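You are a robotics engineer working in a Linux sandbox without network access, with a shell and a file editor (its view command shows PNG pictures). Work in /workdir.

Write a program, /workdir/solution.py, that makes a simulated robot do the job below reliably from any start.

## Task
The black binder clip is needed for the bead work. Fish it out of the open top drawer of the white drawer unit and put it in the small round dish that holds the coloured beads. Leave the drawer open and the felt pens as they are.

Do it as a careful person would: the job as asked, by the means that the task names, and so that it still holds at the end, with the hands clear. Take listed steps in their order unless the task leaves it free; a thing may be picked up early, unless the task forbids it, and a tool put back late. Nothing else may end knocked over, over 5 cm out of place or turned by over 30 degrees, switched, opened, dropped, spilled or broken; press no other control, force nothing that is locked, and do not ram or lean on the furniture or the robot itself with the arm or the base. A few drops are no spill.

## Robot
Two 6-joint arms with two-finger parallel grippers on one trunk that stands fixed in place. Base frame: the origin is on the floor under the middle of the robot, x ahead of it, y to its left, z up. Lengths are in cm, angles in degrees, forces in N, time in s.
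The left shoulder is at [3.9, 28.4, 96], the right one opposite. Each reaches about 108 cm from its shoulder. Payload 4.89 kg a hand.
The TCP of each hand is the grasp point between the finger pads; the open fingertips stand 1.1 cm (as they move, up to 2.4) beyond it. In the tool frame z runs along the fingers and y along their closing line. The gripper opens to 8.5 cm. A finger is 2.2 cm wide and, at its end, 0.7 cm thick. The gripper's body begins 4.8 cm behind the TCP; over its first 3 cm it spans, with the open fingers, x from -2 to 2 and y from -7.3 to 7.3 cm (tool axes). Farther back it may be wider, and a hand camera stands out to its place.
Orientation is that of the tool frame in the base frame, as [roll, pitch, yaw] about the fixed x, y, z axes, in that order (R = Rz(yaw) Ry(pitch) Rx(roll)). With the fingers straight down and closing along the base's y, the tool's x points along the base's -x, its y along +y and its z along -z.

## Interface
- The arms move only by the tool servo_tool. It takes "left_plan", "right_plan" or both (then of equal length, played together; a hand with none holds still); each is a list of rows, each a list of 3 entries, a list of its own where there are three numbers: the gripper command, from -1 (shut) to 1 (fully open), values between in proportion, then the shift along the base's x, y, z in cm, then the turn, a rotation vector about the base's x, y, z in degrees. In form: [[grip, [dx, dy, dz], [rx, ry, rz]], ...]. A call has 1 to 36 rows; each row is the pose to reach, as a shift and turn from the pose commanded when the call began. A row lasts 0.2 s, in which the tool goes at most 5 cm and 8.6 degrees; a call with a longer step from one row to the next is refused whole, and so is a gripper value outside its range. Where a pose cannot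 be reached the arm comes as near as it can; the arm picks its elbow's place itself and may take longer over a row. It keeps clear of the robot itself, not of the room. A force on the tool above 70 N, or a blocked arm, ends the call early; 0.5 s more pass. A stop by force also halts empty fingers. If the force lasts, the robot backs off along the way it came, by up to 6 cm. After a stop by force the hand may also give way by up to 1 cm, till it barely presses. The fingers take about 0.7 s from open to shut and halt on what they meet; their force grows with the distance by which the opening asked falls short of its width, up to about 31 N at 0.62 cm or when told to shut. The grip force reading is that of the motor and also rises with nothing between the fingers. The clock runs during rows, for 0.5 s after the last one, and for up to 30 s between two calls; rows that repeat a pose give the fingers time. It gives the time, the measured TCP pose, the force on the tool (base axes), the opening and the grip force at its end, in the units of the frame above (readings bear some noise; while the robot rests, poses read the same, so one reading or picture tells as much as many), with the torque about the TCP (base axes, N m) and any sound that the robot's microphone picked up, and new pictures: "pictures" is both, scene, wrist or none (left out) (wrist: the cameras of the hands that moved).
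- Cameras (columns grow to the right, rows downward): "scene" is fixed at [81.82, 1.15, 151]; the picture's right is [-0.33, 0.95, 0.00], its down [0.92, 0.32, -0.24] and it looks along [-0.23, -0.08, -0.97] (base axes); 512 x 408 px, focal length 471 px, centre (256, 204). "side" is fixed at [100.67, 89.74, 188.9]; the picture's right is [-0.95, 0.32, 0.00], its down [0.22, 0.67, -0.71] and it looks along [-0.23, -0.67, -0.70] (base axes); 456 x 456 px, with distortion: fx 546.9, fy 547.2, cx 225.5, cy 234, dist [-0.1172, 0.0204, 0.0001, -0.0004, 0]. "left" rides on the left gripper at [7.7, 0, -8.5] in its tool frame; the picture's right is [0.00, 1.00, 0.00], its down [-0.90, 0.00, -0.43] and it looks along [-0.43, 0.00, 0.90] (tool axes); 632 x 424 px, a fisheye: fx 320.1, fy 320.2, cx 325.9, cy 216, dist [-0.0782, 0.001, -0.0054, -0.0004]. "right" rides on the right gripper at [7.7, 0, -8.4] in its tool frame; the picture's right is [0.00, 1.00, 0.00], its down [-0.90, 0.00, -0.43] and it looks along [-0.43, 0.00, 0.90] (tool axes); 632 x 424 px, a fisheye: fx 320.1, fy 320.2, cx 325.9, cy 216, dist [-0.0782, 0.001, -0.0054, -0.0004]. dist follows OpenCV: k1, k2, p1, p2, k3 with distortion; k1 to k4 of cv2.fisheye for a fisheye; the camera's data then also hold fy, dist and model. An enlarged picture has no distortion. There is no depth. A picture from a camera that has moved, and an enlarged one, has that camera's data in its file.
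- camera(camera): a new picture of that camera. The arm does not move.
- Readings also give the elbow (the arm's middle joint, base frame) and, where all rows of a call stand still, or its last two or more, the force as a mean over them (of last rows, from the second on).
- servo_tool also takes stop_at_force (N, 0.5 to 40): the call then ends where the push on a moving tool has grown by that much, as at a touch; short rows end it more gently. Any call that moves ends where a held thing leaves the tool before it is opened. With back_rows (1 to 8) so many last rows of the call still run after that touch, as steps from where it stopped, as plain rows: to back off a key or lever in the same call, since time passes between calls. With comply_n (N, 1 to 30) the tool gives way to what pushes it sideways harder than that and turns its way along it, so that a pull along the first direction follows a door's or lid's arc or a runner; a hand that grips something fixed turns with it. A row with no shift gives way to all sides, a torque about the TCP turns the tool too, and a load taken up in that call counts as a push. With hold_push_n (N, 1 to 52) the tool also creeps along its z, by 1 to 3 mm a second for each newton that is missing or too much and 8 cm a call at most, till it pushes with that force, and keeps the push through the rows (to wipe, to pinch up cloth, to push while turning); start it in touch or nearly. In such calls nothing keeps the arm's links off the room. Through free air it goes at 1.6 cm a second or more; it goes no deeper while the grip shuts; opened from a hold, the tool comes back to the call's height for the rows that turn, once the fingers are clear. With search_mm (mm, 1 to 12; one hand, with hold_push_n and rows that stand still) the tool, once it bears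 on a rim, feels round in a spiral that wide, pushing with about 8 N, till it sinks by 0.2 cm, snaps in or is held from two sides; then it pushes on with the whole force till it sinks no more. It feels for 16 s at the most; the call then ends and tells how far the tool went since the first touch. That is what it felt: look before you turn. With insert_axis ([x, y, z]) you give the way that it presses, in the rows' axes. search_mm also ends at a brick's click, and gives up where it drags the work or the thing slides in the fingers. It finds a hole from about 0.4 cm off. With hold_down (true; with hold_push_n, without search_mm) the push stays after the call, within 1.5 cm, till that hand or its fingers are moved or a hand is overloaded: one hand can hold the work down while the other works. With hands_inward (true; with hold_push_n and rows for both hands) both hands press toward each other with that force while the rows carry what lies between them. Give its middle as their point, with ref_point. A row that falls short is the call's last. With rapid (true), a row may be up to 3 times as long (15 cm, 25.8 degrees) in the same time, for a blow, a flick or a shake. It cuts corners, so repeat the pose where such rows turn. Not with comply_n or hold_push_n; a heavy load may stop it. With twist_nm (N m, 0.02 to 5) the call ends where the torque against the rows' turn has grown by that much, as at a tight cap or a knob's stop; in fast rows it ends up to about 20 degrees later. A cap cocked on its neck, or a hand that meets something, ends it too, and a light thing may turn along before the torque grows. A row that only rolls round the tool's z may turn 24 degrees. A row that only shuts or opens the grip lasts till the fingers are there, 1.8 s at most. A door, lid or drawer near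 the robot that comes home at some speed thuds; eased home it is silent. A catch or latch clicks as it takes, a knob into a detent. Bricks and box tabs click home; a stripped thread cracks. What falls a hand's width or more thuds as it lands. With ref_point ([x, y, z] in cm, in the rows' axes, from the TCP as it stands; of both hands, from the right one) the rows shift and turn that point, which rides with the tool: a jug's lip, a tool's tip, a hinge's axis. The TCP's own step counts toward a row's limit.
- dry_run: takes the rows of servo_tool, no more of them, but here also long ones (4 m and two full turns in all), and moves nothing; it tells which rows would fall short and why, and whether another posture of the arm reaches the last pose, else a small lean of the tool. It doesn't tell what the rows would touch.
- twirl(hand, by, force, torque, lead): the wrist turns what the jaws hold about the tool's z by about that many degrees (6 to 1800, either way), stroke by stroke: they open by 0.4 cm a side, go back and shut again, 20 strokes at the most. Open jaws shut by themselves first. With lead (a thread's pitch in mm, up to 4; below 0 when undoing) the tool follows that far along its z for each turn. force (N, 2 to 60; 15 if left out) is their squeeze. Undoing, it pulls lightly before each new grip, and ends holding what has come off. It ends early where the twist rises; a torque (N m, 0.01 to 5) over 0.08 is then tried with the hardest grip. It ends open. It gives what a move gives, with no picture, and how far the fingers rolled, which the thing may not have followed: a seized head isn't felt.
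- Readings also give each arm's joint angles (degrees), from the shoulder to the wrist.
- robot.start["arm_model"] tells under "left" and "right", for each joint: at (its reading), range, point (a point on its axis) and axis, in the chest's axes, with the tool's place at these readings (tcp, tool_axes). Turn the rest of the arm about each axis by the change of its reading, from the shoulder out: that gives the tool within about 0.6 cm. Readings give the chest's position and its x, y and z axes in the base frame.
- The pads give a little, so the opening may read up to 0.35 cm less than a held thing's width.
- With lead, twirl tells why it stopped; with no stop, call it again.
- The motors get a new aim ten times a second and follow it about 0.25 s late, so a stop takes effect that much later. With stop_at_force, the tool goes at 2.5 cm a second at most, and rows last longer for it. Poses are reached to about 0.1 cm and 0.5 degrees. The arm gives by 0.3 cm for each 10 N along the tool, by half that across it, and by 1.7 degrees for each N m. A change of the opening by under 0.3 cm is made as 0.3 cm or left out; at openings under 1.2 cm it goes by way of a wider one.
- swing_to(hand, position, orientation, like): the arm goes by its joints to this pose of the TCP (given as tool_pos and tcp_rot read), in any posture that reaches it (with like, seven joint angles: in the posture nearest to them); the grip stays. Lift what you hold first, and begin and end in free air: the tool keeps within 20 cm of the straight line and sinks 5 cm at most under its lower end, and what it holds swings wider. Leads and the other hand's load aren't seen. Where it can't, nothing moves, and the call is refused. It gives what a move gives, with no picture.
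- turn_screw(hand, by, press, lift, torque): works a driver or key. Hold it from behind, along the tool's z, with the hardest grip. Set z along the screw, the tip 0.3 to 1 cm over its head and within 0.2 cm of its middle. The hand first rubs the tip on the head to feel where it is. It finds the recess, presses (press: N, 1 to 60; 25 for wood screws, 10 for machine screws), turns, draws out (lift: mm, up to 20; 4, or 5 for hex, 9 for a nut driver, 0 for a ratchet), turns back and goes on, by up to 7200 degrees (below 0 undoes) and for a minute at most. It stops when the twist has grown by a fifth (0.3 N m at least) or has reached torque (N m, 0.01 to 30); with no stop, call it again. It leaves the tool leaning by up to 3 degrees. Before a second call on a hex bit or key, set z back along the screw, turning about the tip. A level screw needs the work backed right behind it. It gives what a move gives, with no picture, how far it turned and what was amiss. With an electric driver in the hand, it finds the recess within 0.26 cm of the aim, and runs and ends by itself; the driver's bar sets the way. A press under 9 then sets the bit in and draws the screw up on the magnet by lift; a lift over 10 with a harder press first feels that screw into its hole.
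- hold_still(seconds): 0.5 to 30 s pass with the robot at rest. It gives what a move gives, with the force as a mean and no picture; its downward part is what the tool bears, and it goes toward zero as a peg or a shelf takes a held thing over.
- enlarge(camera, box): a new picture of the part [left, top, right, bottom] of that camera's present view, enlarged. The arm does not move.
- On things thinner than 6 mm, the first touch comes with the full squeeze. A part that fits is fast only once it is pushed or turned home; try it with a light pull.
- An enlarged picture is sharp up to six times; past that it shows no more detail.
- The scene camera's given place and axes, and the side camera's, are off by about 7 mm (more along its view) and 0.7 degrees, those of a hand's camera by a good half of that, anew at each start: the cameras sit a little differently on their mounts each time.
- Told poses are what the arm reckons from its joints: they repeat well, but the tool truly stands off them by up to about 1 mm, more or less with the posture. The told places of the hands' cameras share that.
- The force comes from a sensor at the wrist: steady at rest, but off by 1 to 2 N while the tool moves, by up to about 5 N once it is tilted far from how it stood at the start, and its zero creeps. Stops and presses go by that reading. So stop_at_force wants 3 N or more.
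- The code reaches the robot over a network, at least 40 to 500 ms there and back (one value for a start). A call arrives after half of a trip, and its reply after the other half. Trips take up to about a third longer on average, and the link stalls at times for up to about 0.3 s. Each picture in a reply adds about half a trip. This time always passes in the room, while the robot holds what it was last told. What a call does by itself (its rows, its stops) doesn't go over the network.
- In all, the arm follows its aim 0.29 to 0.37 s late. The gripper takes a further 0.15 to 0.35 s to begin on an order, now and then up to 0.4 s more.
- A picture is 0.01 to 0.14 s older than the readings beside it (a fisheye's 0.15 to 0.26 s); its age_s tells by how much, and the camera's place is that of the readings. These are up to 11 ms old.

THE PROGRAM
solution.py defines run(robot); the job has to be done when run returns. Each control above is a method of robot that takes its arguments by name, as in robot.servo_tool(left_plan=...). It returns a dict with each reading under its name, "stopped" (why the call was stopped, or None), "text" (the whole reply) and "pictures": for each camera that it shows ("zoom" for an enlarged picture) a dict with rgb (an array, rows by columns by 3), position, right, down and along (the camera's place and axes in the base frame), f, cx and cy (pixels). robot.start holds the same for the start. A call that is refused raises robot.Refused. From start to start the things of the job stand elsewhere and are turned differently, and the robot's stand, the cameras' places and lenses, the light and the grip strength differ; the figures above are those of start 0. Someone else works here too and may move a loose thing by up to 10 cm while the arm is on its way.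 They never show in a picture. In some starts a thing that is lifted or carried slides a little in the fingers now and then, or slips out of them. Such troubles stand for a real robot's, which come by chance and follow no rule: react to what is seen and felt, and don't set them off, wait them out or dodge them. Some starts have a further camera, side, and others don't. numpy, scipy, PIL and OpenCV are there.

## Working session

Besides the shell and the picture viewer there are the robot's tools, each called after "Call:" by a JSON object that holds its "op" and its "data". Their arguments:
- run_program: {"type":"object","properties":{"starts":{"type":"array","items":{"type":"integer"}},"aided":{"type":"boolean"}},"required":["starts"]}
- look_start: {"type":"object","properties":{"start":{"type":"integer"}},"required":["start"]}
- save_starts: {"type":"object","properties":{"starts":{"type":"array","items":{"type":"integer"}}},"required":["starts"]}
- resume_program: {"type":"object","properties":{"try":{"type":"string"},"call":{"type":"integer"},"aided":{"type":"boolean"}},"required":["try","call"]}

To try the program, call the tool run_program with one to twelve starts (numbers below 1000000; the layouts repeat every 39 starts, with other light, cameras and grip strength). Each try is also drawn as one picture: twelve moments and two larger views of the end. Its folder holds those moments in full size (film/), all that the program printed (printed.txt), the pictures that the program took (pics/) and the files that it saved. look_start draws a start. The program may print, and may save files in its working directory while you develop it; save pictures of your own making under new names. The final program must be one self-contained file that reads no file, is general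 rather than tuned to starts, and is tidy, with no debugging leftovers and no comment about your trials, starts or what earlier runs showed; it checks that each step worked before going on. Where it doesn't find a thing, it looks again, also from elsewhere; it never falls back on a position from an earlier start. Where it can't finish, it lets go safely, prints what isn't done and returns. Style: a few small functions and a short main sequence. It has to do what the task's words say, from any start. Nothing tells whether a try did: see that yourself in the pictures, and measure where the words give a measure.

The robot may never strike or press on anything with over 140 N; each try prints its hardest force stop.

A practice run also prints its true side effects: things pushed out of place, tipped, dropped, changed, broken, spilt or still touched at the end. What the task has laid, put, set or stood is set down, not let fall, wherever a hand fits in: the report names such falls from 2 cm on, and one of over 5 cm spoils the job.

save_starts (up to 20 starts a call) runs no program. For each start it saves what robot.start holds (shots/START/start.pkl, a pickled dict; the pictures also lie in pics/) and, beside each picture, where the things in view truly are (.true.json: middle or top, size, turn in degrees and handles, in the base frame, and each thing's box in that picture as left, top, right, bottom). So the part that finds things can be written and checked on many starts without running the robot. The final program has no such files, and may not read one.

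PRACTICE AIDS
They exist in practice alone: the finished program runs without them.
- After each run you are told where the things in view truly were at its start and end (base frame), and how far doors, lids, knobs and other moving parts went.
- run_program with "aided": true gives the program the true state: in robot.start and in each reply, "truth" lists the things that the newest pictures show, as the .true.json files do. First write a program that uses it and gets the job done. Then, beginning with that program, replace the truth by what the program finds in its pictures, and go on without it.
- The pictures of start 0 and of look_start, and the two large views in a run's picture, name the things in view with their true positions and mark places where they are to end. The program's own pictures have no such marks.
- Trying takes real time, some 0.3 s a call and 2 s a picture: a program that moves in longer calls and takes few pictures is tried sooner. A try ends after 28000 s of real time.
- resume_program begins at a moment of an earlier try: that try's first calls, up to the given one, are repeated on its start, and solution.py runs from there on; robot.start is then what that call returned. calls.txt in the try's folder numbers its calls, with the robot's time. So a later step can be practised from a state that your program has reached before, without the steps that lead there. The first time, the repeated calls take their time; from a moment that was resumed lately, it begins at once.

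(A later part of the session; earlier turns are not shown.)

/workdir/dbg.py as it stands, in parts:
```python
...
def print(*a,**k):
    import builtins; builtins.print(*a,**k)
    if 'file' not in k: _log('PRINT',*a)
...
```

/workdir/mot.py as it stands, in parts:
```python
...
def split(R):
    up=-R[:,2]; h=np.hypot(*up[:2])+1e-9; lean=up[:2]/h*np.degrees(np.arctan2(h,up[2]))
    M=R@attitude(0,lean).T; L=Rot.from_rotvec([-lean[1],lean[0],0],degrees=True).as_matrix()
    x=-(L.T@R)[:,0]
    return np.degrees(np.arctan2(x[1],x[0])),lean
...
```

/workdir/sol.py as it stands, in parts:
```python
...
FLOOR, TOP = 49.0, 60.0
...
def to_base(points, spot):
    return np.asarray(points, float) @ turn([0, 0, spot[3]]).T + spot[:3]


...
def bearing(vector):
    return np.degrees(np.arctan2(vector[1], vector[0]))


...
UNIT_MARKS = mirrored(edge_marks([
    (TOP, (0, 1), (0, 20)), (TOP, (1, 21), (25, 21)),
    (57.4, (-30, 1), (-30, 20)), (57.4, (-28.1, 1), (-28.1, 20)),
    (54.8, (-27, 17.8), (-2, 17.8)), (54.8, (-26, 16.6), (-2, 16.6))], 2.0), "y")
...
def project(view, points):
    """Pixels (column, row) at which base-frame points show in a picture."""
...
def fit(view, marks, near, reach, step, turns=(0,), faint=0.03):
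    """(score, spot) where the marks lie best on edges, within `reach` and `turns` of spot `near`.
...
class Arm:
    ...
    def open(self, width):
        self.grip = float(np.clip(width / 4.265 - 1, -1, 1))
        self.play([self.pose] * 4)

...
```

Call:
{"op": "run_program", "data": {"starts": [434,441,442,443,444,445,446,447,448,449,450,473]}}

```text
start 434: the program ran to its end; ended at 216 s after 128 calls; force stops 0; side effects: none; picture: runs/036_start434/film.png
truly, at the start (base frame, cm): binder clip middle [77.3, -8.3, 49.9], turned -143.0 degrees; bead dish top [94.5, -8.2, 60.4], turned 153.0 degrees; eraser middle [95.0, 44.0, 75.6], turned -60.0 degrees; pink felt pen middle [62.8, 10.3, 49.5], turned -168.0 degrees; orange felt pen middle [65.8, 10.3, 49.5], turned -168.0 degrees; purple felt pen middle [68.8, 10.3, 49.5], turned -168.0 degrees; teal felt pen middle [71.8, 10.3, 49.5], turned -168.0 degrees; pink felt pen cap middle [62.9, 5.5, 49.5], turned -170.0 degrees; brown felt pen middle [74.8, 10.3, 49.5], turned -168.0 degrees
truly, at the end (base frame, cm): binder clip middle [94.5, -8.2, 61.7], turned -58.0 degrees; bead dish top [94.5, -8.2, 60.4], turned 153.0 degrees; wooden bead middle [93.4, -9.3, 61.0], turned 153.0 degrees; wooden bead middle [93.1, -7.5, 61.0], turned 153.0 degrees; bead dish middle [94.5, -8.2, 61.6], turned 153.0 degrees; wooden bead middle [95.2, -9.6, 61.0], turned 153.0 degrees; wooden bead middle [94.8, -6.6, 61.1], turned 153.0 degrees; wooden bead middle [96.1, -7.9, 61.1], turned 153.0 degrees; top drawer unit drawer middle [75.8, 5.0, 50.3], slid to 29.98 (shut 0.0, open 45.5); brown felt pen cap middle [74.9, 5.5, 49.5], turned -170.0 degrees; teal felt pen cap middle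 [71.9, 5.5, 49.5], turned -170.0 degrees; purple felt pen cap middle [68.9, 5.5, 49.5], turned -170.0 degrees; orange felt pen cap middle [65.9, 5.5, 49.5], turned -170.0 degrees; pink felt pen cap middle [62.9, 5.5, 49.5], turned -170.0 degrees; brown felt pen middle [74.8, 10.3, 49.5], turned -168.0 degrees; teal felt pen middle [71.8, 10.3, 49.5], turned -168.0 degrees
truly, parts that move: top drawer unit drawer slides from 0 (shut) to 455 (open) mm: 300 at the start, 299.8 to 419.9 on the way, 299.8 at the end; cover of the winter sticker book turns from 0 (shut) to 183 (open) degrees: -0 at the start, -0 to -0 on the way, -0 at the end; middle drawer unit drawer slides from 0 (shut) to 455 (open) mm: 0 at the start, 0 to 0 on the way, 0 at the end
Setback: stopped in row 5 (right hand): the held thing left the tool; the commanded pose is now the measured one.

start 441: the program ran to its end; ended at 94 s after 54 calls; force stops 0; side effects: none; picture: runs/036_start441/film.png
truly, at the start (base frame, cm): binder clip middle [74.4, 10.7, 49.9], turned -156.0 degrees; bead dish top [87.9, -7.4, 60.4], turned -65.0 degrees; eraser middle [90.0, 44.0, 75.6], turned -60.0 degrees; wooden bead middle [86.8, -8.5, 61.0], turned -65.0 degrees; wooden bead middle [86.5, -6.7, 61.0], turned -65.0 degrees; wooden bead middle [88.5, -8.8, 61.0], turned -65.0 degrees; bead dish middle [87.9, -7.4, 61.6], turned -65.0 degrees; wooden bead middle [88.2, -5.9, 61.0], turned -65.0 degrees; wooden bead middle [89.4, -7.2, 61.0], turned -65.0 degrees; scrap of backing paper middle [76.0, 72.0, 75.1], its own corners [[74.4, 74.5, 75.2], [73.1, 72.7, 75.2], [77.6, 69.5, 75.3], [78.9, 71.3, 75.3]], 100% lying open; sticky notes middle [101.0, 43.0, 75.5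], turned -82.0 degrees; planner cover middle [95.0, 58.4, 76.6], turned to -0.0 degrees (shut 0.0, open 178.0); disc-bound planner middle [95.0, 59.3, 76.0], turned -90.0 degrees
truly, at the end (base frame, cm): binder clip middle [87.9, -7.7, 62.3], turned -145.0 degrees; bead dish top [87.9, -7.4, 60.4], turned -65.0 degrees; wooden bead middle [88.6, -8.8, 61.0], turned -65.0 degrees; wooden bead middle [89.4, -7.2, 61.0], turned -65.0 degrees; bead dish middle [87.9, -7.4, 61.6], turned -65.0 degrees; wooden bead middle [86.8, -8.4, 61.0], turned -65.0 degrees; wooden bead middle [88.2, -5.8, 61.0], turned -65.0 degrees; wooden bead middle [86.5, -6.6, 61.0], turned -65.0 degrees; cover of the winter sticker book middle [98.0, 14.0, 61.0], turned to -0.0 degrees (shut 0.0, open 183.0); winter sticker book middle [98.0, 14.0, 60.5], turned -86.0 degrees; brown washi tape middle [124.0, -4.0, 60.7], turned -31.0 degrees; white washi tape middle [122.0, 3.0, 60.7], turned -50.0 degrees; top drawer unit drawer middle [70.8, 5.0, 50.3], slid to 30.0 (shut 0.0, open 45.5); brown felt pen cap middle [69.9, 5.5, 49.5], turned -170.0 degrees; orange washi tape middle [124.0, 10.0, 60.7], turned -43.0 degrees; scrap of backing paper middle [76.0, 72.0, 75.1], its own corners [[74.4, 74.5, 75.2], [73.1, 72.7, 75.2], [77.6, 69.5, 75.3], [78.9, 71.3, 75.3]], 100% lying open
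truly, parts that move: planner cover turns from 0 (shut) to 178 (open) degrees: -0 at the start, -0 to -0 on the way, -0 at the end; top drawer unit drawer slides from 0 (shut) to 455 (open) mm: 300 at the start, 300 to 300 on the way, 300 at the end; cover of the winter sticker book turns from 0 (shut) to 183 (open) degrees: -0 at the start, -0 to -0 on the way, -0 at the end

start 442: the program ran to its end; ended at 95 s after 74 calls; force stops 0; side effects: none; picture: runs/036_start442/film.png
truly, at the start (base frame, cm): binder clip middle [54.7, -4.1, 49.9], turned -28.0 degrees; bead dish top [85.4, -11.4, 60.4], turned -114.0 degrees; orange felt pen middle [55.8, 10.3, 49.5], turned -168.0 degrees; pink felt pen middle [52.8, 10.3, 49.5], turned -168.0 degrees; purple felt pen middle [58.8, 10.3, 49.5], turned -168.0 degrees; teal felt pen middle [61.8, 10.3, 49.5], turned -168.0 degrees; orange felt pen cap middle [55.9, 5.5, 49.5], turned -170.0 degrees; pink felt pen cap middle [52.9, 5.5, 49.5], turned -170.0 degrees; purple felt pen cap middle [58.9, 5.5, 49.5], turned -170.0 degrees; brown felt pen middle [64.8, 10.3, 49.5], turned -168.0 degrees; teal felt pen cap middle [61.9, 5.5, 49.5], turned -170.0 degrees; top drawer unit drawer middle [65.8, 5.0, 50.3], slid to 30.0 (shut 0.0, open 45.5); brown felt pen cap middle [64.9, 5.5, 49.5], turned -170.0 degrees; wooden bead middle [83.9, -11.3, 61.0], turned -114.0 degrees; wooden bead middle [84.8, -12.8, 61.0], turned -114.0 degrees; bead dish middle [85.4, -11.4, 61.6], turned -114.0 degrees
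truly, at the end (base frame, cm): binder clip middle [85.8, -11.2, 62.3], turned -49.0 degrees; bead dish top [85.4, -11.4, 60.4], turned -114.0 degrees; wooden bead middle [86.6, -12.5, 61.0], turned -114.0 degrees; wooden bead middle [86.7, -10.6, 61.0], turned -114.0 degrees; bead dish middle [85.4, -11.4, 61.6], turned -114.0 degrees; wooden bead middle [84.8, -12.8, 61.0], turned -114.0 degrees; wooden bead middle [85.1, -9.9, 61.0], turned -114.0 degrees; wooden bead middle [83.9, -11.3, 61.0], turned -114.0 degrees; brown washi tape middle [119.0, -4.0, 60.7], turned -31.0 degrees; cover of the winter sticker book middle [93.0, 14.0, 61.0], turned to -0.0 degrees (shut 0.0, open 183.0); winter sticker book middle [93.0, 14.0, 60.5], turned -86.0 degrees; white washi tape middle [117.0, 3.0, 60.7], turned -50.0 degrees; orange washi tape middle [119.0, 10.0, 60.7], turned -43.0 degrees; scrap of backing paper middle [71.0, 72.0, 75.1], its own corners [[69.4, 74.5, 75.2], [68.1, 72.7, 75.2], [72.6, 69.5, 75.3], [73.9, 71.3, 75.3]], 100% lying open; scrap of backing paper middle [68.5, 76.5, 75.1], its own corners [[66.5, 78.1, 75.2], [67.4, 74.2, 75.2], [70.5, 74.9, 75.1], [69.7, 78.8, 75.1]], 100% lying open
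truly, parts that move: top drawer unit drawer slides from 0 (shut) to 455 (open) mm: 300 at the start, 300 to 300 on the way, 300 at the end; cover of the winter sticker book turns from 0 (shut) to 183 (open) degrees: -0 at the start, -0 to -0 on the way, -0 at the end; middle drawer unit drawer slides from 0 (shut) to 455 (open) mm: 0 at the start, 0 to 0 on the way, 0 at the end
Setback: the clip is no longer where it was seen.

start 443: the program ran to its end; ended at 126 s after 79 calls; force stops 0; side effects: none; picture: runs/036_start443/film.png
truly, at the start (base frame, cm): binder clip middle [63.7, -9.2, 49.9], turned 76.0 degrees; bead dish top [87.0, -0.4, 60.4], turned 145.0 degrees; pink felt pen middle [57.8, 10.3, 49.5], turned -168.0 degrees; orange felt pen middle [60.8, 10.3, 49.5], turned -168.0 degrees; pink felt pen cap middle [57.9, 5.5, 49.5], turned -170.0 degrees; purple felt pen middle [63.8, 10.3, 49.5], turned -168.0 degrees; orange felt pen cap middle [60.9, 5.5, 49.5], turned -170.0 degrees; teal felt pen middle [66.8, 10.3, 49.5], turned -168.0 degrees; purple felt pen cap middle [63.9, 5.5, 49.5], turned -170.0 degrees; teal felt pen cap middle [66.9, 5.5, 49.5], turned -170.0 degrees; brown felt pen middle [69.8, 10.3, 49.5], turned -168.0 degrees; top drawer unit drawer middle [70.8, 5.0, 50.3], slid to 30.0 (shut 0.0, open 45.5); brown felt pen cap middle [69.9, 5.5, 49.5], turned -170.0 degrees; wooden bead middle [85.7, 0.5, 61.0], turned 145.0 degrees
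truly, at the end (base frame, cm): binder clip middle [87.0, -0.2, 62.3], turned 63.0 degrees; bead dish top [87.0, -0.4, 60.4], turned 145.0 degrees; wooden bead middle [88.6, -0.4, 61.0], turned 145.0 degrees; wooden bead middle [87.5, -1.8, 61.0], turned 145.0 degrees; bead dish middle [87.0, -0.4, 61.6], turned 145.0 degrees; wooden bead middle [87.4, 1.1, 61.0], turned 145.0 degrees; wooden bead middle [85.8, -1.3, 61.0], turned 145.0 degrees; wooden bead middle [85.8, 0.5, 61.0], turned 144.0 degrees; cover of the winter sticker book middle [98.0, 14.0, 61.0], turned to -0.0 degrees (shut 0.0, open 183.0); winter sticker book middle [98.0, 14.0, 60.5], turned -86.0 degrees; white washi tape middle [122.0, 3.0, 60.7], turned -50.0 degrees; brown washi tape middle [124.0, -4.0, 60.7], turned -31.0 degrees; orange washi tape middle [124.0, 10.0, 60.7], turned -43.0 degrees; top drawer unit drawer middle [70.8, 5.0, 50.3], slid to 30.0 (shut 0.0, open 45.5); purple washi tape middle [122.0, 17.0, 60.7], turned -87.0 degrees; brown felt pen cap middle [69.9, 5.5, 49.5], turned -170.0 degrees
truly, parts that move: top drawer unit drawer slides from 0 (shut) to 455 (open) mm: 300 at the start, 300 to 300 on the way, 300 at the end; cover of the winter sticker book turns from 0 (shut) to 183 (open) degrees: -0 at the start, -0 to -0 on the way, -0 at the end
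Setback: the fingers did not get hold of the clip.

start 444: the program ran to its end; ended at 106 s after 80 calls; force stops 0; side effects: none; picture: runs/036_start444/film.png
truly, at the start (base frame, cm): binder clip middle [69.3, -8.8, 49.9], turned 99.0 degrees; bead dish top [87.5, -15.7, 60.4], turned 3.0 degrees; wooden bead middle [86.3, -16.7, 61.0], turned 3.0 degrees; wooden bead middle [88.1, -17.1, 61.0], turned 3.0 degrees; wooden bead middle [86.2, -14.9, 61.0], turned 3.0 degrees; bead dish middle [87.5, -15.7, 61.6], turned 3.0 degrees
truly, at the end (base frame, cm): binder clip middle [87.6, -15.6, 62.3], turned 134.0 degrees; bead dish top [87.5, -15.7, 60.4], turned 3.0 degrees; wooden bead middle [88.1, -17.1, 61.0], turned 3.0 degrees; wooden bead middle [89.1, -15.6, 61.0], turned 3.0 degrees; bead dish middle [87.5, -15.7, 61.6], turned 3.0 degrees; wooden bead middle [86.3, -16.7, 61.0], turned 3.0 degrees; wooden bead middle [88.0, -14.2, 61.0], turned 3.0 degrees; wooden bead middle [86.2, -14.9, 61.0], turned 3.0 degrees; cover of the winter sticker book middle [98.0, 9.0, 61.0], turned to -0.0 degrees (shut 0.0, open 183.0); winter sticker book middle [98.0, 9.0, 60.5], turned -86.0 degrees; brown washi tape middle [124.0, -9.0, 60.7], turned -31.0 degrees; white washi tape middle [122.0, -2.0, 60.7], turned -50.0 degrees; top drawer unit drawer middle [70.8, 0.0, 50.3], slid to 30.0 (shut 0.0, open 45.5); brown felt pen cap middle [69.9, 0.5, 49.5], turned -170.0 degrees; scrap of backing paper middle [76.0, 67.0, 75.1], its own corners [[74.4, 69.5, 75.2], [73.1, 67.7, 75.2], [77.6, 64.5, 75.3], [78.9, 66.3, 75.3]], 100% lying open; teal felt pen cap middle [66.9, 0.5, 49.5], turned -170.0 degrees
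truly, parts that move: top drawer unit drawer slides from 0 (shut) to 455 (open) mm: 300 at the start, 300 to 300 on the way, 300 at the end; cover of the winter sticker book turns from 0 (shut) to 183 (open) degrees: -0 at the start, -0 to -0 on the way, -0 at the end
Setback: the fingers did not get hold of the clip.

start 445: the program ran to its end; ended at 77 s after 53 calls; force stops 0; side effects: none; picture: runs/036_start445/film.png
truly, at the start (base frame, cm): binder clip middle [68.1, -8.5, 49.9], turned -85.0 degrees; bead dish top [90.1, -9.3, 60.4], turned 169.0 degrees; orange felt pen middle [60.8, 10.3, 49.5], turned -168.0 degrees; purple felt pen middle [63.8, 10.3, 49.5], turned -168.0 degrees; pink felt pen middle [57.8, 10.3, 49.5], turned -168.0 degrees; teal felt pen middle [66.8, 10.3, 49.5], turned -168.0 degrees; brown felt pen middle [69.8, 10.3, 49.5], turned -168.0 degrees; orange felt pen cap middle [60.9, 5.5, 49.5], turned -170.0 degrees; purple felt pen cap middle [63.9, 5.5, 49.5], turned -170.0 degrees; pink felt pen cap middle [57.9, 5.5, 49.5], turned -170.0 degrees; top drawer unit drawer middle [70.8, 5.0, 50.3], slid to 30.0 (shut 0.0, open 45.5); teal felt pen cap middle [66.9, 5.5, 49.5], turned -170.0 degrees; brown felt pen cap middle [69.9, 5.5, 49.5], turned -170.0 degrees
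truly, at the end (base frame, cm): binder clip middle [90.4, -9.9, 62.3], turned -88.0 degrees; bead dish top [90.1, -9.3, 60.4], turned 169.0 degrees; wooden bead middle [91.2, -10.4, 61.0], turned 169.0 degrees; wooden bead middle [91.5, -8.6, 61.0], turned 169.0 degrees; bead dish middle [90.1, -9.3, 61.6], turned 169.0 degrees; wooden bead middle [89.3, -10.7, 61.0], turned 169.0 degrees; wooden bead middle [89.9, -7.8, 61.0], turned 169.0 degrees; wooden bead middle [88.6, -9.0, 61.0], turned 169.0 degrees; cover of the winter sticker book middle [98.0, 14.0, 61.0], turned to -0.0 degrees (shut 0.0, open 183.0); winter sticker book middle [98.0, 14.0, 60.5], turned -86.0 degrees; brown washi tape middle [124.0, -4.0, 60.7], turned -31.0 degrees; white washi tape middle [122.0, 3.0, 60.7], turned -50.0 degrees; orange washi tape middle [124.0, 10.0, 60.7], turned -43.0 degrees; top drawer unit drawer middle [70.8, 5.0, 50.3], slid to 30.0 (shut 0.0, open 45.5); purple washi tape middle [122.0, 17.0, 60.7], turned -87.0 degrees; scrap of backing paper middle [76.0, 72.0, 75.1], its own corners [[74.4, 74.5, 75.2], [73.1, 72.7, 75.2], [77.6, 69.5, 75.3], [78.9, 71.3, 75.3]], 100% lying open
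truly, parts that move: top drawer unit drawer slides from 0 (shut) to 455 (open) mm: 300 at the start, 300 to 300 on the way, 300 at the end; cover of the winter sticker book turns from 0 (shut) to 183 (open) degrees: -0 at the start, -0 to -0 on the way, -0 at the end; middle drawer unit drawer slides from 0 (shut) to 455 (open) mm: 0 at the start, 0 to 0 on the way, 0 at the end

start 446: the program ran to its end; ended at 89 s after 60 calls; force stops 0; side effects: none; picture: runs/036_start446/film.png
truly, at the start (base frame, cm): binder clip middle [59.7, -1.9, 49.9], turned -73.0 degrees; bead dish top [89.9, -5.1, 60.4], turned -116.0 degrees; eraser middle [90.0, 44.0, 75.6], turned -60.0 degrees
truly, at the end (base frame, cm): binder clip middle [90.2, -5.2, 62.3], turned -178.0 degrees; bead dish top [89.9, -5.1, 60.4], turned -116.0 degrees; wooden bead middle [91.0, -6.2, 61.0], turned -116.0 degrees; bead dish middle [89.9, -5.1, 61.6], turned -116.0 degrees; wooden bead middle [89.2, -6.5, 61.0], turned -116.0 degrees; wooden bead middle [91.3, -4.4, 61.0], turned -116.0 degrees; wooden bead middle [88.4, -4.9, 61.0], turned -116.0 degrees; wooden bead middle [89.7, -3.5, 61.0], turned -116.0 degrees; cover of the winter sticker book middle [98.0, 14.0, 61.0], turned to -0.0 degrees (shut 0.0, open 183.0); winter sticker book middle [98.0, 14.0, 60.5], turned -86.0 degrees; brown washi tape middle [124.0, -4.0, 60.7], turned -31.0 degrees; white washi tape middle [122.0, 3.0, 60.7], turned -50.0 degrees; top drawer unit drawer middle [70.8, 5.0, 50.3], slid to 30.0 (shut 0.0, open 45.5); brown felt pen cap middle [69.9, 5.5, 49.5], turned -170.0 degrees; orange washi tape middle [124.0, 10.0, 60.7], turned -43.0 degrees; teal felt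 pen cap middle [66.9, 5.5, 49.5], turned -170.0 degrees
truly, parts that move: top drawer unit drawer slides from 0 (shut) to 455 (open) mm: 300 at the start, 300 to 300 on the way, 300 at the end; cover of the winter sticker book turns from 0 (shut) to 183 (open) degrees: -0 at the start, -0 to -0 on the way, -0 at the end

start 447: the program ran to its end; ended at 88 s after 55 calls; force stops 0; side effects: none; picture: runs/036_start447/film.png
truly, at the start (base frame, cm): binder clip middle [66.6, -2.3, 49.9], turned -63.0 degrees; bead dish top [94.4, 0.1, 60.4], turned 91.0 degrees; eraser middle [95.0, 44.0, 75.6], turned -60.0 degrees; teal felt pen middle [71.8, 10.3, 49.5], turned -168.0 degrees; purple felt pen middle [68.8, 10.3, 49.5], turned -168.0 degrees; brown felt pen middle [74.8, 10.3, 49.5], turned -168.0 degrees; orange felt pen middle [65.8, 10.3, 49.5], turned -168.0 degrees; pink felt pen middle [62.8, 10.3, 49.5], turned -168.0 degrees; top drawer unit drawer middle [75.8, 5.0, 50.3], slid to 30.0 (shut 0.0, open 45.5); wooden bead middle [92.9, 0.5, 61.0], turned 91.0 degrees; wooden bead middle [94.4, 1.6, 61.0], turned 91.0 degrees; teal felt pen cap middle [71.9, 5.5, 49.5], turned -170.0 degrees; purple felt pen cap middle [68.9, 5.5, 49.5], turned -170.0 degrees; brown felt pen cap middle [74.9, 5.5, 49.5], turned -170.0 degrees; orange felt pen cap middle [65.9, 5.5, 49.5], turned -170.0 degrees; bead dish middle [94.4, 0.1, 61.6], turned 91.0 degrees
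truly, at the end (base frame, cm): binder clip middle [94.1, 0.0, 62.3], turned 145.0 degrees; bead dish top [94.4, 0.1, 60.4], turned 91.0 degrees; wooden bead middle [95.3, -1.2, 61.0], turned 91.0 degrees; wooden bead middle [93.5, -1.2, 61.0], turned 91.0 degrees; bead dish middle [94.4, 0.1, 61.6], turned 91.0 degrees; wooden bead middle [95.9, 0.6, 61.0], turned 91.0 degrees; wooden bead middle [92.9, 0.5, 61.0], turned 91.0 degrees; wooden bead middle [94.4, 1.6, 61.0], turned 91.0 degrees; cover of the winter sticker book middle [103.0, 14.0, 61.0], turned to -0.0 degrees (shut 0.0, open 183.0); winter sticker book middle [103.0, 14.0, 60.5], turned -86.0 degrees; white washi tape middle [127.0, 3.0, 60.7], turned -50.0 degrees; top drawer unit drawer middle [75.8, 5.0, 50.3], slid to 30.0 (shut 0.0, open 45.5); brown washi tape middle [129.0, -4.0, 60.7], turned -31.0 degrees; brown felt pen cap middle [74.9, 5.5, 49.5], turned -170.0 degrees; teal felt pen cap middle [71.9, 5.5, 49.5], turned -170.0 degrees; orange washi tape middle [129.0, 10.0, 60.7], turned -43.0 degrees
truly, parts that move: top drawer unit drawer slides from 0 (shut) to 455 (open) mm: 300 at the start, 300 to 300 on the way, 300 at the end; cover of the winter sticker book turns from 0 (shut) to 183 (open) degrees: -0 at the start, -0 to -0 on the way, -0 at the end

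start 448: the program ran to its end; ended at 71 s after 55 calls; force stops 0; side effects: none; picture: runs/036_start448/film.png
truly, at the start (base frame, cm): binder clip middle [77.3, -0.6, 49.9], turned 100.0 degrees; bead dish top [91.4, -7.2, 60.4], turned 121.0 degrees; wooden bead middle [91.3, -8.8, 61.0], turned 121.0 degrees; wooden bead middle [89.9, -7.6, 61.0], turned 121.0 degrees; bead dish middle [91.4, -7.2, 61.6], turned 121.0 degrees; wooden bead middle [92.8, -7.8, 61.0], turned 121.0 degrees; wooden bead middle [90.6, -5.9, 61.0], turned 121.0 degrees; pink felt pen middle [62.8, 10.3, 49.5], turned -168.0 degrees; wooden bead middle [92.4, -6.0, 61.0], turned 121.0 degrees; orange felt pen middle [65.8, 10.3, 49.5], turned -168.0 degrees; purple felt pen middle [68.8, 10.3, 49.5], turned -168.0 degrees; teal felt pen middle [71.8, 10.3, 49.5], turned -168.0 degrees; pink felt pen cap middle [62.9, 5.5, 49.5], turned -170.0 degrees; orange felt pen cap middle [65.9, 5.5, 49.5], turned -170.0 degrees; eraser middle [95.0, 44.0, 75.6], turned -60.0 degrees; brown felt pen middle [74.8, 10.3, 49.5], turned -168.0 degrees
truly, at the end (base frame, cm): binder clip middle [91.1, -7.6, 62.3], turned 119.0 degrees; bead dish top [91.4, -7.2, 60.4], turned 121.0 degrees; wooden bead middle [91.3, -8.8, 61.0], turned 121.0 degrees; wooden bead middle [92.8, -7.8, 61.0], turned 121.0 degrees; bead dish middle [91.4, -7.2, 61.6], turned 121.0 degrees; wooden bead middle [92.4, -6.1, 61.0], turned 121.0 degrees; wooden bead middle [89.9, -7.5, 61.0], turned 120.0 degrees; wooden bead middle [90.6, -5.9, 61.0], turned 121.0 degrees; cover of the winter sticker book middle [103.0, 14.0, 61.0], turned to -0.0 degrees (shut 0.0, open 183.0); winter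 sticker book middle [103.0, 14.0, 60.5], turned -86.0 degrees; top drawer unit drawer middle [75.8, 5.0, 50.3], slid to 30.0 (shut 0.0, open 45.5); brown felt pen cap middle [74.9, 5.5, 49.5], turned -170.0 degrees; brown washi tape middle [129.0, -4.0, 60.7], turned -31.0 degrees; white washi tape middle [127.0, 3.0, 60.7], turned -50.0 degrees; teal felt pen cap middle [71.9, 5.5, 49.5], turned -170.0 degrees; scrap of backing paper middle [81.0, 72.0, 75.1], its own corners [[79.4, 74.5, 75.2], [78.1, 72.7, 75.2], [82.6, 69.5, 75.3], [83.9, 71.3, 75.3]], 100% lying open
truly, parts that move: top drawer unit drawer slides from 0 (shut) to 455 (open) mm: 300 at the start, 300 to 300 on the way, 300 at the end; cover of the winter sticker book turns from 0 (shut) to 183 (open) degrees: -0 at the start, -0 to -0 on the way, -0 at the end

start 449: the program ran to its end; ended at 227 s after 161 calls; force stops 0; side effects: none; picture: runs/036_start449/film.png
truly, at the start (base frame, cm): binder clip middle [68.0, -6.0, 49.9], turned 103.0 degrees; bead dish top [81.6, -2.5, 60.4], turned 120.0 degrees; eraser middle [85.0, 44.0, 75.6], turned -60.0 degrees; wooden bead middle [80.8, -1.2, 61.0], turned 120.0 degrees; cover of the winter sticker book middle [93.0, 14.0, 61.0], turned to -0.0 degrees (shut 0.0, open 183.0); winter sticker book middle [93.0, 14.0, 60.5], turned -86.0 degrees; wooden bead middle [82.6, -1.4, 61.0], turned 120.0 degrees; wooden bead middle [80.1, -2.8, 61.0], turned 120.0 degrees; sticky notes middle [96.0, 43.0, 75.5], turned -82.0 degrees; bead dish middle [81.6, -2.5, 61.6], turned 120.0 degrees; wooden bead middle [83.0, -3.1, 61.0], turned 120.0 degrees; wooden bead middle [81.4, -4.1, 61.0], turned 120.0 degrees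; brown felt pen middle [64.8, 10.3, 49.5], turned -168.0 degrees; teal felt pen middle [61.8, 10.3, 49.5], turned -168.0 degrees; purple felt pen middle [58.8, 10.3, 49.5], turned -168.0 degrees; top drawer unit drawer middle [65.8, 5.0, 50.3], slid to 30.0 (shut 0.0, open 45.5)
truly, at the end (base frame, cm): binder clip middle [81.4, -2.9, 62.3], turned 107.0 degrees; bead dish top [81.6, -2.5, 60.4], turned 120.0 degrees; wooden bead middle [83.0, -3.1, 61.0], turned 120.0 degrees; wooden bead middle [81.4, -4.1, 61.0], turned 120.0 degrees; bead dish middle [81.6, -2.5, 61.6], turned 120.0 degrees; wooden bead middle [82.6, -1.4, 61.0], turned 120.0 degrees; wooden bead middle [80.1, -2.8, 61.0], turned 120.0 degrees; wooden bead middle [80.8, -1.2, 61.0], turned 120.0 degrees; cover of the winter sticker book middle [93.0, 14.0, 61.0], turned to -0.0 degrees (shut 0.0, open 183.0); winter sticker book middle [93.0, 14.0, 60.5], turned -86.0 degrees; white washi tape middle [117.0, 3.0, 60.7], turned -50.0 degrees; brown washi tape middle [119.0, -4.0, 60.7], turned -31.0 degrees; top drawer unit drawer middle [65.8, 5.0, 50.3], slid to 30.0 (shut 0.0, open 45.5); brown felt pen cap middle [64.9, 5.5, 49.5], turned -170.0 degrees; orange washi tape middle [119.0, 10.0, 60.7], turned -43.0 degrees; teal felt pen cap middle [61.9, 5.5, 49.5], turned -170.0 degrees
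truly, parts that move: cover of the winter sticker book turns from 0 (shut) to 183 (open) degrees: -0 at the start, -0 to -0 on the way, -0 at the end; top drawer unit drawer slides from 0 (shut) to 455 (open) mm: 300 at the start, 300 to 300 on the way, 300 at the end
Setback: the drawer was not made out from close by.
Setback: the drawer was not made out from close by.
Setback: the drawer was not made out from close by.
Setback: the drawer was not made out from close by.
Setback: the drawer was not made out from close by.
Setback: the drawer was not made out from close by.
Setback: the drawer was not made out from close by.
Setback: the drawer was not made out from close by.
Setback: the fingers did not get hold of the clip.

start 450: the program ran to its end; ended at 75 s after 54 calls; force stops 0; side effects: none; picture: runs/036_start450/film.png
truly, at the start (base frame, cm): binder clip middle [80.5, 11.6, 49.9], turned 63.0 degrees; bead dish top [90.8, -9.4, 60.4], turned -161.0 degrees; eraser middle [95.0, 44.0, 75.6], turned -60.0 degrees; wooden bead middle [89.3, -9.9, 61.0], turned -161.0 degrees; wooden bead middle [90.8, -11.0, 61.0], turned -161.0 degrees; bead dish middle [90.8, -9.4, 61.6], turned -161.0 degrees; wooden bead middle [89.9, -8.2, 61.0], turned -161.0 degrees; wooden bead middle [92.3, -9.9, 61.0], turned -161.0 degrees; wooden bead middle [91.7, -8.1, 61.0], turned -161.0 degrees
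truly, at the end (base frame, cm): binder clip middle [90.5, -9.4, 62.3], turned 101.0 degrees; bead dish top [90.7, -9.5, 60.4], turned -161.0 degrees; wooden bead middle [92.2, -9.9, 61.1], turned -161.0 degrees; wooden bead middle [90.7, -11.0, 61.0], turned -161.0 degrees; bead dish middle [90.7, -9.5, 61.6], turned -161.0 degrees; wooden bead middle [91.5, -8.2, 61.0], turned -161.0 degrees; wooden bead middle [89.2, -10.0, 61.0], turned -161.0 degrees; wooden bead middle [89.7, -8.3, 61.0], turned -161.0 degrees; cover of the winter sticker book middle [103.0, 14.0, 61.0], turned to -0.0 degrees (shut 0.0, open 183.0); winter sticker book middle [103.0, 14.0, 60.5], turned -86.0 degrees; brown washi tape middle [129.0, -4.0, 60.7], turned -31.0 degrees; white washi tape middle [127.0, 3.0, 60.7], turned -50.0 degrees; top drawer unit drawer middle [75.8, 5.0, 50.3], slid to 30.0 (shut 0.0, open 45.5); brown felt pen cap middle [74.9, 5.5, 49.5], turned -170.0 degrees; teal felt pen cap middle [71.9, 5.5, 49.5], turned -170.0 degrees; orange washi tape middle [129.0, 10.0, 60.7], turned -43.0 degrees
truly, parts that move: top drawer unit drawer slides from 0 (shut) to 455 (open) mm: 300 at the start, 300 to 300 on the way, 300 at the end; cover of the winter sticker book turns from 0 (shut) to 183 (open) degrees: -0 at the start, -0 to -0 on the way, -0 at the end

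start 473: the program ran to its end; ended at 83 s after 55 calls; force stops 0; side effects: none; picture: runs/036_start473/film.png
truly, at the start (base frame, cm): binder clip middle [77.3, -8.3, 49.9], turned -143.0 degrees; bead dish top [94.5, -8.2, 60.4], turned 153.0 degrees; eraser middle [95.0, 44.0, 75.6], turned -60.0 degrees; pink felt pen middle [62.8, 10.3, 49.5], turned -168.0 degrees; orange felt pen middle [65.8, 10.3, 49.5], turned -168.0 degrees; purple felt pen middle [68.8, 10.3, 49.5], turned -168.0 degrees; teal felt pen middle [71.8, 10.3, 49.5], turned -168.0 degrees; brown felt pen middle [74.8, 10.3, 49.5], turned -168.0 degrees; pink felt pen cap middle [62.9, 5.5, 49.5], turned -170.0 degrees; orange felt pen cap middle [65.9, 5.5, 49.5], turned -170.0 degrees; purple felt pen cap middle [68.9, 5.5, 49.5], turned -170.0 degrees; teal felt pen cap middle [71.9, 5.5, 49.5], turned -170.0 degrees; wooden bead middle [93.4, -9.3, 61.0], turned 153.0 degrees; top drawer unit drawer middle [75.8, 5.0, 50.3], slid to 30.0 (shut 0.0, open 45.5); brown felt pen cap middle [74.9, 5.5, 49.5], turned -170.0 degrees; wooden bead middle [93.1, -7.5, 61.0], turned 153.0 degrees
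truly, at the end (base frame, cm): binder clip middle [94.9, -8.5, 62.3], turned -129.0 degrees; bead dish top [94.5, -8.2, 60.4], turned 153.0 degrees; wooden bead middle [95.2, -9.6, 61.0], turned 153.0 degrees; bead dish middle [94.5, -8.2, 61.6], turned 153.0 degrees; wooden bead middle [96.0, -8.0, 61.0], turned 153.0 degrees; wooden bead middle [93.4, -9.3, 61.0], turned 153.0 degrees; wooden bead middle [94.7, -6.7, 61.0], turned 153.0 degrees; wooden bead middle [93.1, -7.5, 61.0], turned 153.0 degrees; cover of the winter sticker book middle [103.0, 14.0, 61.0], turned to -0.0 degrees (shut 0.0, open 183.0); winter sticker book middle [103.0, 14.0, 60.5], turned -86.0 degrees; brown washi tape middle [129.0, -4.0, 60.7], turned -31.0 degrees; white washi tape middle [127.0, 3.0, 60.7], turned -50.0 degrees; top drawer unit drawer middle [75.8, 5.0, 50.3], slid to 30.0 (shut 0.0, open 45.5); brown felt pen cap middle [74.9, 5.5, 49.5], turned -170.0 degrees; orange washi tape middle [129.0, 10.0, 60.7], turned -43.0 degrees; teal felt pen cap middle [71.9, 5.5, 49.5], turned -170.0 degrees
truly, parts that move: top drawer unit drawer slides from 0 (shut) to 455 (open) mm: 300 at the start, 300 to 300 on the way, 300 at the end; cover of the winter sticker book turns from 0 (shut) to 183 (open) degrees: -0 at the start, -0 to -0 on the way, -0 at the end
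```

```bash
cd /workdir; ls runs/036_start449 runs/036_start449/pics | head -80; head -40 runs/036_start449/calls.txt | cut -c1-200
```

```text
runs/036_start449:
calls.txt
film
film.png
pics
printed.txt
solution.py

runs/036_start449/pics:
000_left.json
000_left.png
000_right.json
000_right.png
000_scene.json
000_scene.png
000_side.json
000_side.png
002_scene.json
002_scene.png
003_right.json
003_right.png
004_left.json
004_left.png
005_side.json
005_side.png
012_right.json
012_right.png
013_right.json
013_right.png
014_right.json
014_right.png
015_scene.json
015_scene.png
016_right.json
016_right.png
017_left.json
017_left.png
018_side.json
018_side.png
024_right.json
024_right.png
025_right.json
025_right.png
026_right.json
026_right.png
028_scene.json
028_scene.png
029_right.json
029_right.png
030_left.json
030_left.png
031_side.json
031_side.png
037_right.json
037_right.png
038_right.json
038_right.png
039_right.json
039_right.png
041_scene.json
041_scene.png
042_right.json
042_right.png
043_left.json
043_left.png
044_side.json
044_side.png
050_right.json
050_right.png
051_right.json
051_right.png
052_right.json
052_right.png
054_scene.json
054_scene.png
055_right.json
055_right.png
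056_left.json
056_left.png
057_side.json
1 1.2 s hold_still
2 1.5 s camera
3 2.6 s camera
4 3.9 s camera
5 5.3 s camera
6 7.7 s hold_still
7 11.1 s servo_tool
8 11.4 s dry_run
9 14.8 s servo_tool
10 15.1 s camera
11 15.5 s camera
12 19.2 s camera
13 20.3 s camera
14 21.6 s camera
15 23.1 s camera
16 24.4 s camera
17 26.7 s hold_still
18 28.1 s servo_tool
19 28.4 s dry_run
20 29.8 s servo_tool
21 30.1 s camera
22 30.6 s camera
23 33.8 s camera
24 34.8 s camera
25 36.1 s camera
26 37.5 s camera
27 38.9 s camera
28 41.1 s hold_still
29 42.5 s servo_tool
30 42.8 s dry_run
31 44.2 s servo_tool
32 44.5 s camera
33 45.0 s camera
34 47.9 s camera
35 48.9 s camera
36 50.3 s camera
37 51.6 s camera
38 52.9 s camera
39 55.3 s hold_still
40 56.7 s servo_tool
```

View /workdir/runs/036_start449/film.png

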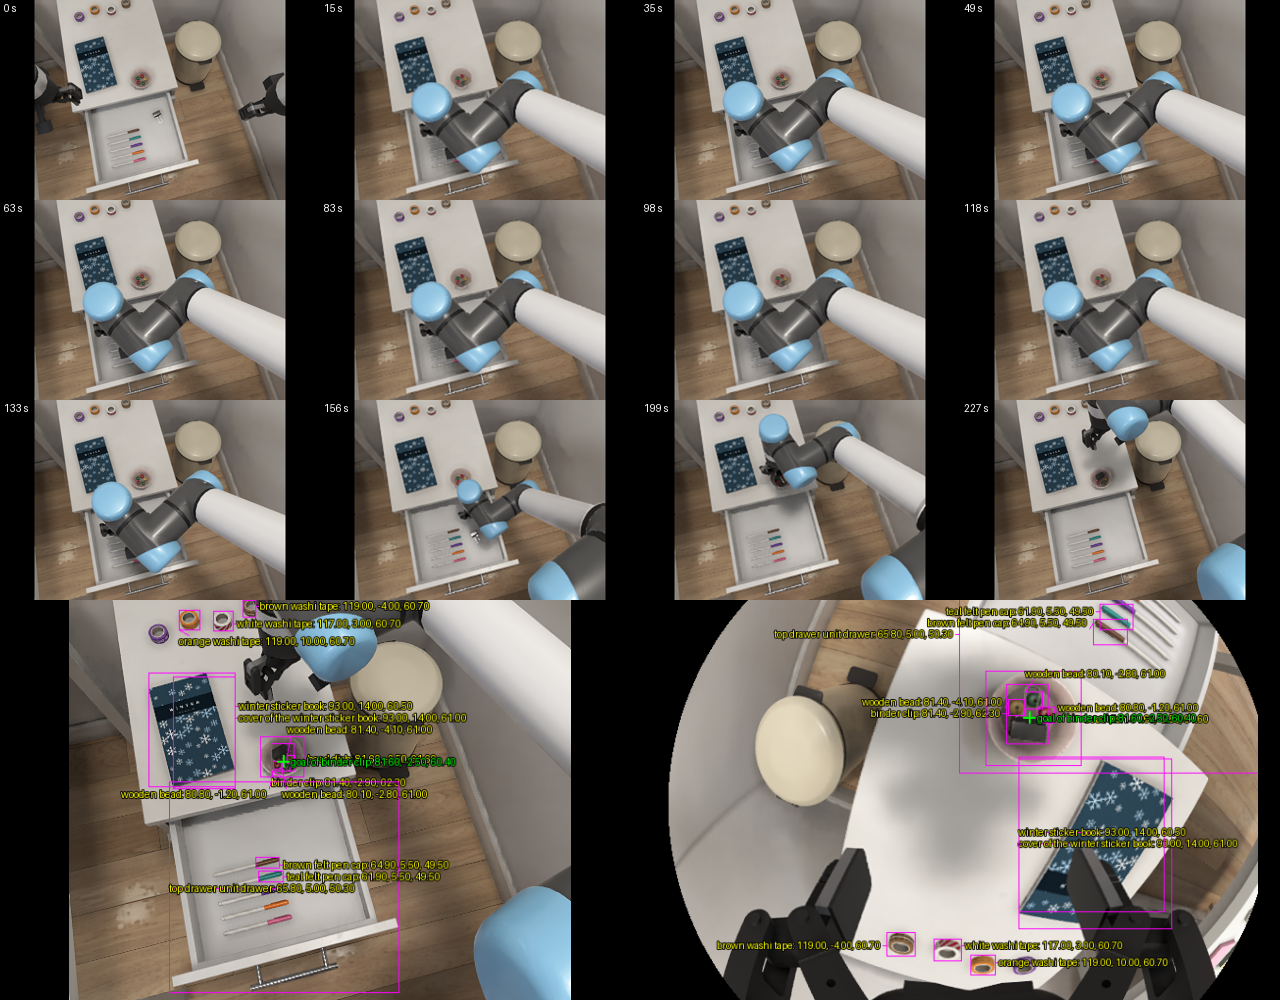

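```bash
cd /workdir; export OMP_NUM_THREADS=1; cat runs/036_start449/pics/013_right.json; echo; cat > t41.py <<'E'
import json,glob,sys,numpy as np,cv2
from sol import *
def load(p):
    d=json.load(open(p)); d=d.get('camera_data',d)
    v={k:(np.array(x) if isinstance(x,list) else x) for k,x in d.items()}
    v['rgb']=cv2.imread(p[:-5]+'.png')[...,::-1].copy(); return v
if __name__=='__main__':
  for p in sorted(glob.glob(sys.argv[1]+'/pics/*.json'))[4:int(sys.argv[2])]:
    view=load(p)
    middle = view["position"] + view["along"] * (FLOOR - view["position"][2]) / view["along"][2]
    near = np.array([*middle[:2], 0, bearing(middle)])
    s,u=fit(view, UNIT_MARKS, near, 50, 0.5, np.arange(-90, 91, 2), 0.05)
    print(p[-14:],view['position'].round(1),'%.2f'%s,u.round(1),flush=True)
E
python t41.py runs/036_start449 24
```

```text
{"position": [52.62, 5.11, 84.56], "right": [0.0117, 0.9999, 0.0016], "down": [0.9028, -0.0113, 0.43], "along": [0.43, -0.0036, -0.9029], "f": 320.1, "cx": 325.9, "cy": 216.0, "fy": 320.2, "dist": [-0.0782, 0.001, -0.0054, -0.0004], "model": "fisheye", "age_s": 0.237}
002_scene.json [ 45.2  -1.1 146.4] 0.72 [75.4  4.9  0.  -0.5]
003_right.json [ 45.9 -29.7  97.5] 0.30 [ 61.  -76.4   0.   36.6]
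/004_left.json [61.2 20.9 95.2] 0.52 [75.7  5.9  0.   0.1]
/005_side.json [114.1 -35.4 121.6] 0.67 [75.5  4.2  0.  -0.5]
012_right.json [52.6  5.1 84.6] 0.31 [ 91.1  -6.    0.  -85.9]
013_right.json [52.6  5.1 84.6] 0.32 [ 91.1  -6.    0.  -85.9]
014_right.json [52.6  5.1 84.6] 0.31 [ 91.1  -6.    0.  -85.9]
015_scene.json [ 45.2  -1.1 146.4] 0.59 [75.4  4.9  0.  -0.5]
016_right.json [52.6  5.1 84.6] 0.32 [ 91.1  -6.    0.  -85.9]
/017_left.json [ 36.1  47.2 106.4] 0.66 [76.   6.6  0.   0.6]
/018_side.json [114.1 -35.4 121.6] 0.61 [75.5  4.2  0.  -0.5]
024_right.json [53.2  6.5 84.6] 0.29 [90.7 21.2  0.  87.4]
025_right.json [53.2  6.5 84.6] 0.28 [ 97.2 -43.3   0.   45.4]
026_right.json [53.2  6.5 84.6] 0.30 [ 91.7  -6.3   0.  -84.6]
028_scene.json [ 45.2  -1.1 146.4] 0.62 [75.4  4.9  0.  -0.5]
029_right.json [53.2  6.5 84.6] 0.30 [ 91.7  -6.3   0.  -84.6]
/030_left.json [ 35.9  48.4 106.5] 0.62 [75.8  7.4  0.   1.4]
/031_side.json [114.1 -35.4 121.6] 0.61 [75.5  4.7  0.   1.5]
037_right.json [52.6  5.1 84.5] 0.32 [ 91.4  -5.5   0.  -85.9]
038_right.json [52.6  5.1 84.5] 0.33 [ 91.4  -6.    0.  -85.9]
```

```bash
cd /workdir; export OMP_NUM_THREADS=1; rm -f m.png; cat > t42.py <<'E'
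from t41 import *
ims=[]
for n in ('013','026'):
    v=load('runs/036_start449/pics/%s_right.json'%n); unit=np.array([75.4,4.9,0,-0.5])
    s1,u=fit(v, UNIT_MARKS, unit, 5, 0.25, np.arange(-3, 3.1, 1))
    s2,u2=fit(v, UNIT_MARKS, u, 0.5, 0.1, np.arange(-1, 1.1, 0.25), 0.02)
    print(s1,u,s2,u2,v['rgb'].mean())
    im=cv2.resize(v['rgb'],None,fx=2,fy=2)
    for p in project(v,to_base(UNIT_MARKS[:,:3],u2)): cv2.circle(im,tuple(int(2*x) for x in p),2,(255,0,0),-1)
    ims.append(im)
cv2.imwrite('m.png',ims[0][...,::-1])
E
python t42.py
```

```text
0.3454245 [73.4   4.65  0.   -0.5 ] 0.40066507 [73.4   5.05  0.    0.  ] 184.01810166388026
0.29805434 [73.4   5.15  0.    0.5 ] 0.3341195 [73.4   4.95  0.    0.  ] 186.3782205337951
```

View /workdir/m.png

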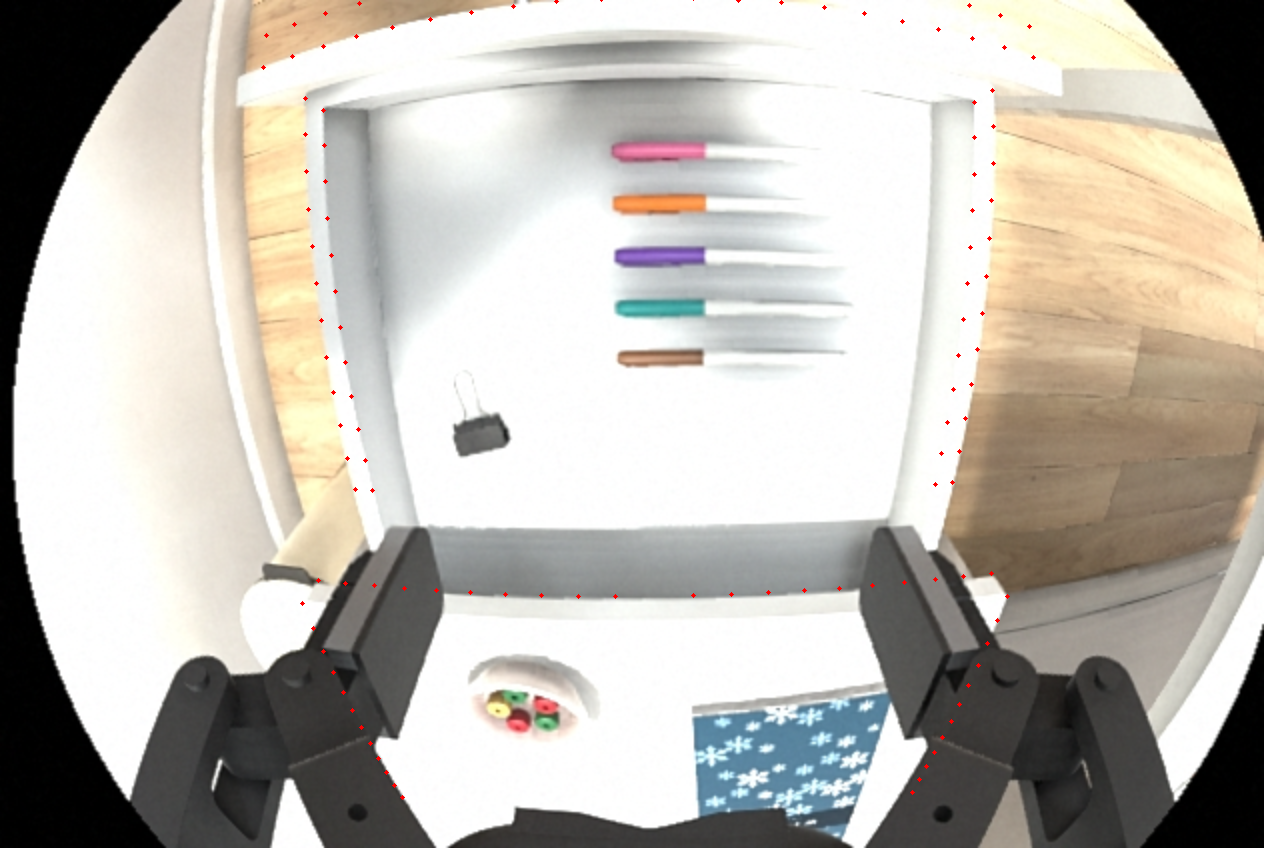

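```bash
cd /workdir; export OMP_NUM_THREADS=1; cat > t43.py <<'E'
import glob,json,numpy as np,cv2
rows={}
for d in sorted(glob.glob('runs/0*')):
    st=int(d.split('start')[1].split('_')[0]) if 'start' in d else None
    for p in sorted(glob.glob(d+'/pics/*_right.json')):
        j=json.load(open(p))
        if abs(j['position'][2]-84.6)<0.6 and j.get('model')=='fisheye' and abs(j['along'][0]-0.43)<0.03:
            im=cv2.imread(p[:-5]+'.png')[60:250,200:450]; im0=cv2.imread(d+'/pics/000_right.png')
            rows[st]=((im.min(2)>=250).mean(),np.median(im),np.median(im0[40:250,150:480]) if im0 is not None else -1,p); break
R=sorted(rows.items(),key=lambda x:-x[1][1])
print(len(R))
for s,r in R[:14]+R[-6:]: print(s,'sat %.2f med %d start-med %d'%r[:3],r[3])
E
python t43.py; ls shots | wc -l
```

```text
110
449 sat 0.63 med 254 start-med 239 runs/036_start449/pics/012_right.json
36 sat 0.22 med 211 start-med 158 runs/010_start36/pics/003_right.json
412 sat 0.03 med 209 start-med 174 runs/031_start412/pics/011_right.json
41 sat 0.00 med 195 start-med 162 runs/020_start41/pics/008_right.json
428 sat 0.00 med 193 start-med 167 runs/033_start428/pics/011_right.json
427 sat 0.00 med 192 start-med 141 runs/033_start427/pics/012_right.json
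440 sat 0.00 med 192 start-med 151 runs/034_start440/pics/012_right.json
38 sat 0.00 med 189 start-med 156 runs/023_start38/pics/008_right.json
424 sat 0.00 med 187 start-med 130 runs/032_start424/pics/012_right.json
106 sat 0.00 med 186 start-med 158 runs/024_start106/pics/012_right.json
171 sat 0.00 med 185 start-med 156 runs/025_start171/pics/012_right.json
404 sat 0.00 med 184 start-med 158 runs/031_start404/pics/012_right.json
7 sat 0.00 med 183 start-med 150 runs/027_start7/pics/012_right.json
67 sat 0.00 med 182 start-med 135 runs/020_start67/pics/008_right.json
423 sat 0.00 med 134 start-med 105 runs/032_start423/pics/012_right.json
392 sat 0.00 med 133 start-med 117 runs/026_start392/pics/012_right.json
390 sat 0.00 med 132 start-med 118 runs/026_start390/pics/012_right.json
12 sat 0.00 med 130 start-med 115 runs/029_start12/pics/012_right.json
402 sat 0.00 med 130 start-med 119 runs/031_start402/pics/012_right.json
5 sat 0.00 med 117 start-med 126 runs/030_start5/pics/011_right.json
40[ WARN:0@0.231] global loadsave.cpp:275 findDecoder imread_('runs/008_start12/pics/000_right.png'): can't open/read file: check file path/integrity
[ WARN:0@1.755] global loadsave.cpp:275 findDecoder imread_('runs/022_start17/pics/000_right.png'): can't open/read file: check file path/integrity
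```

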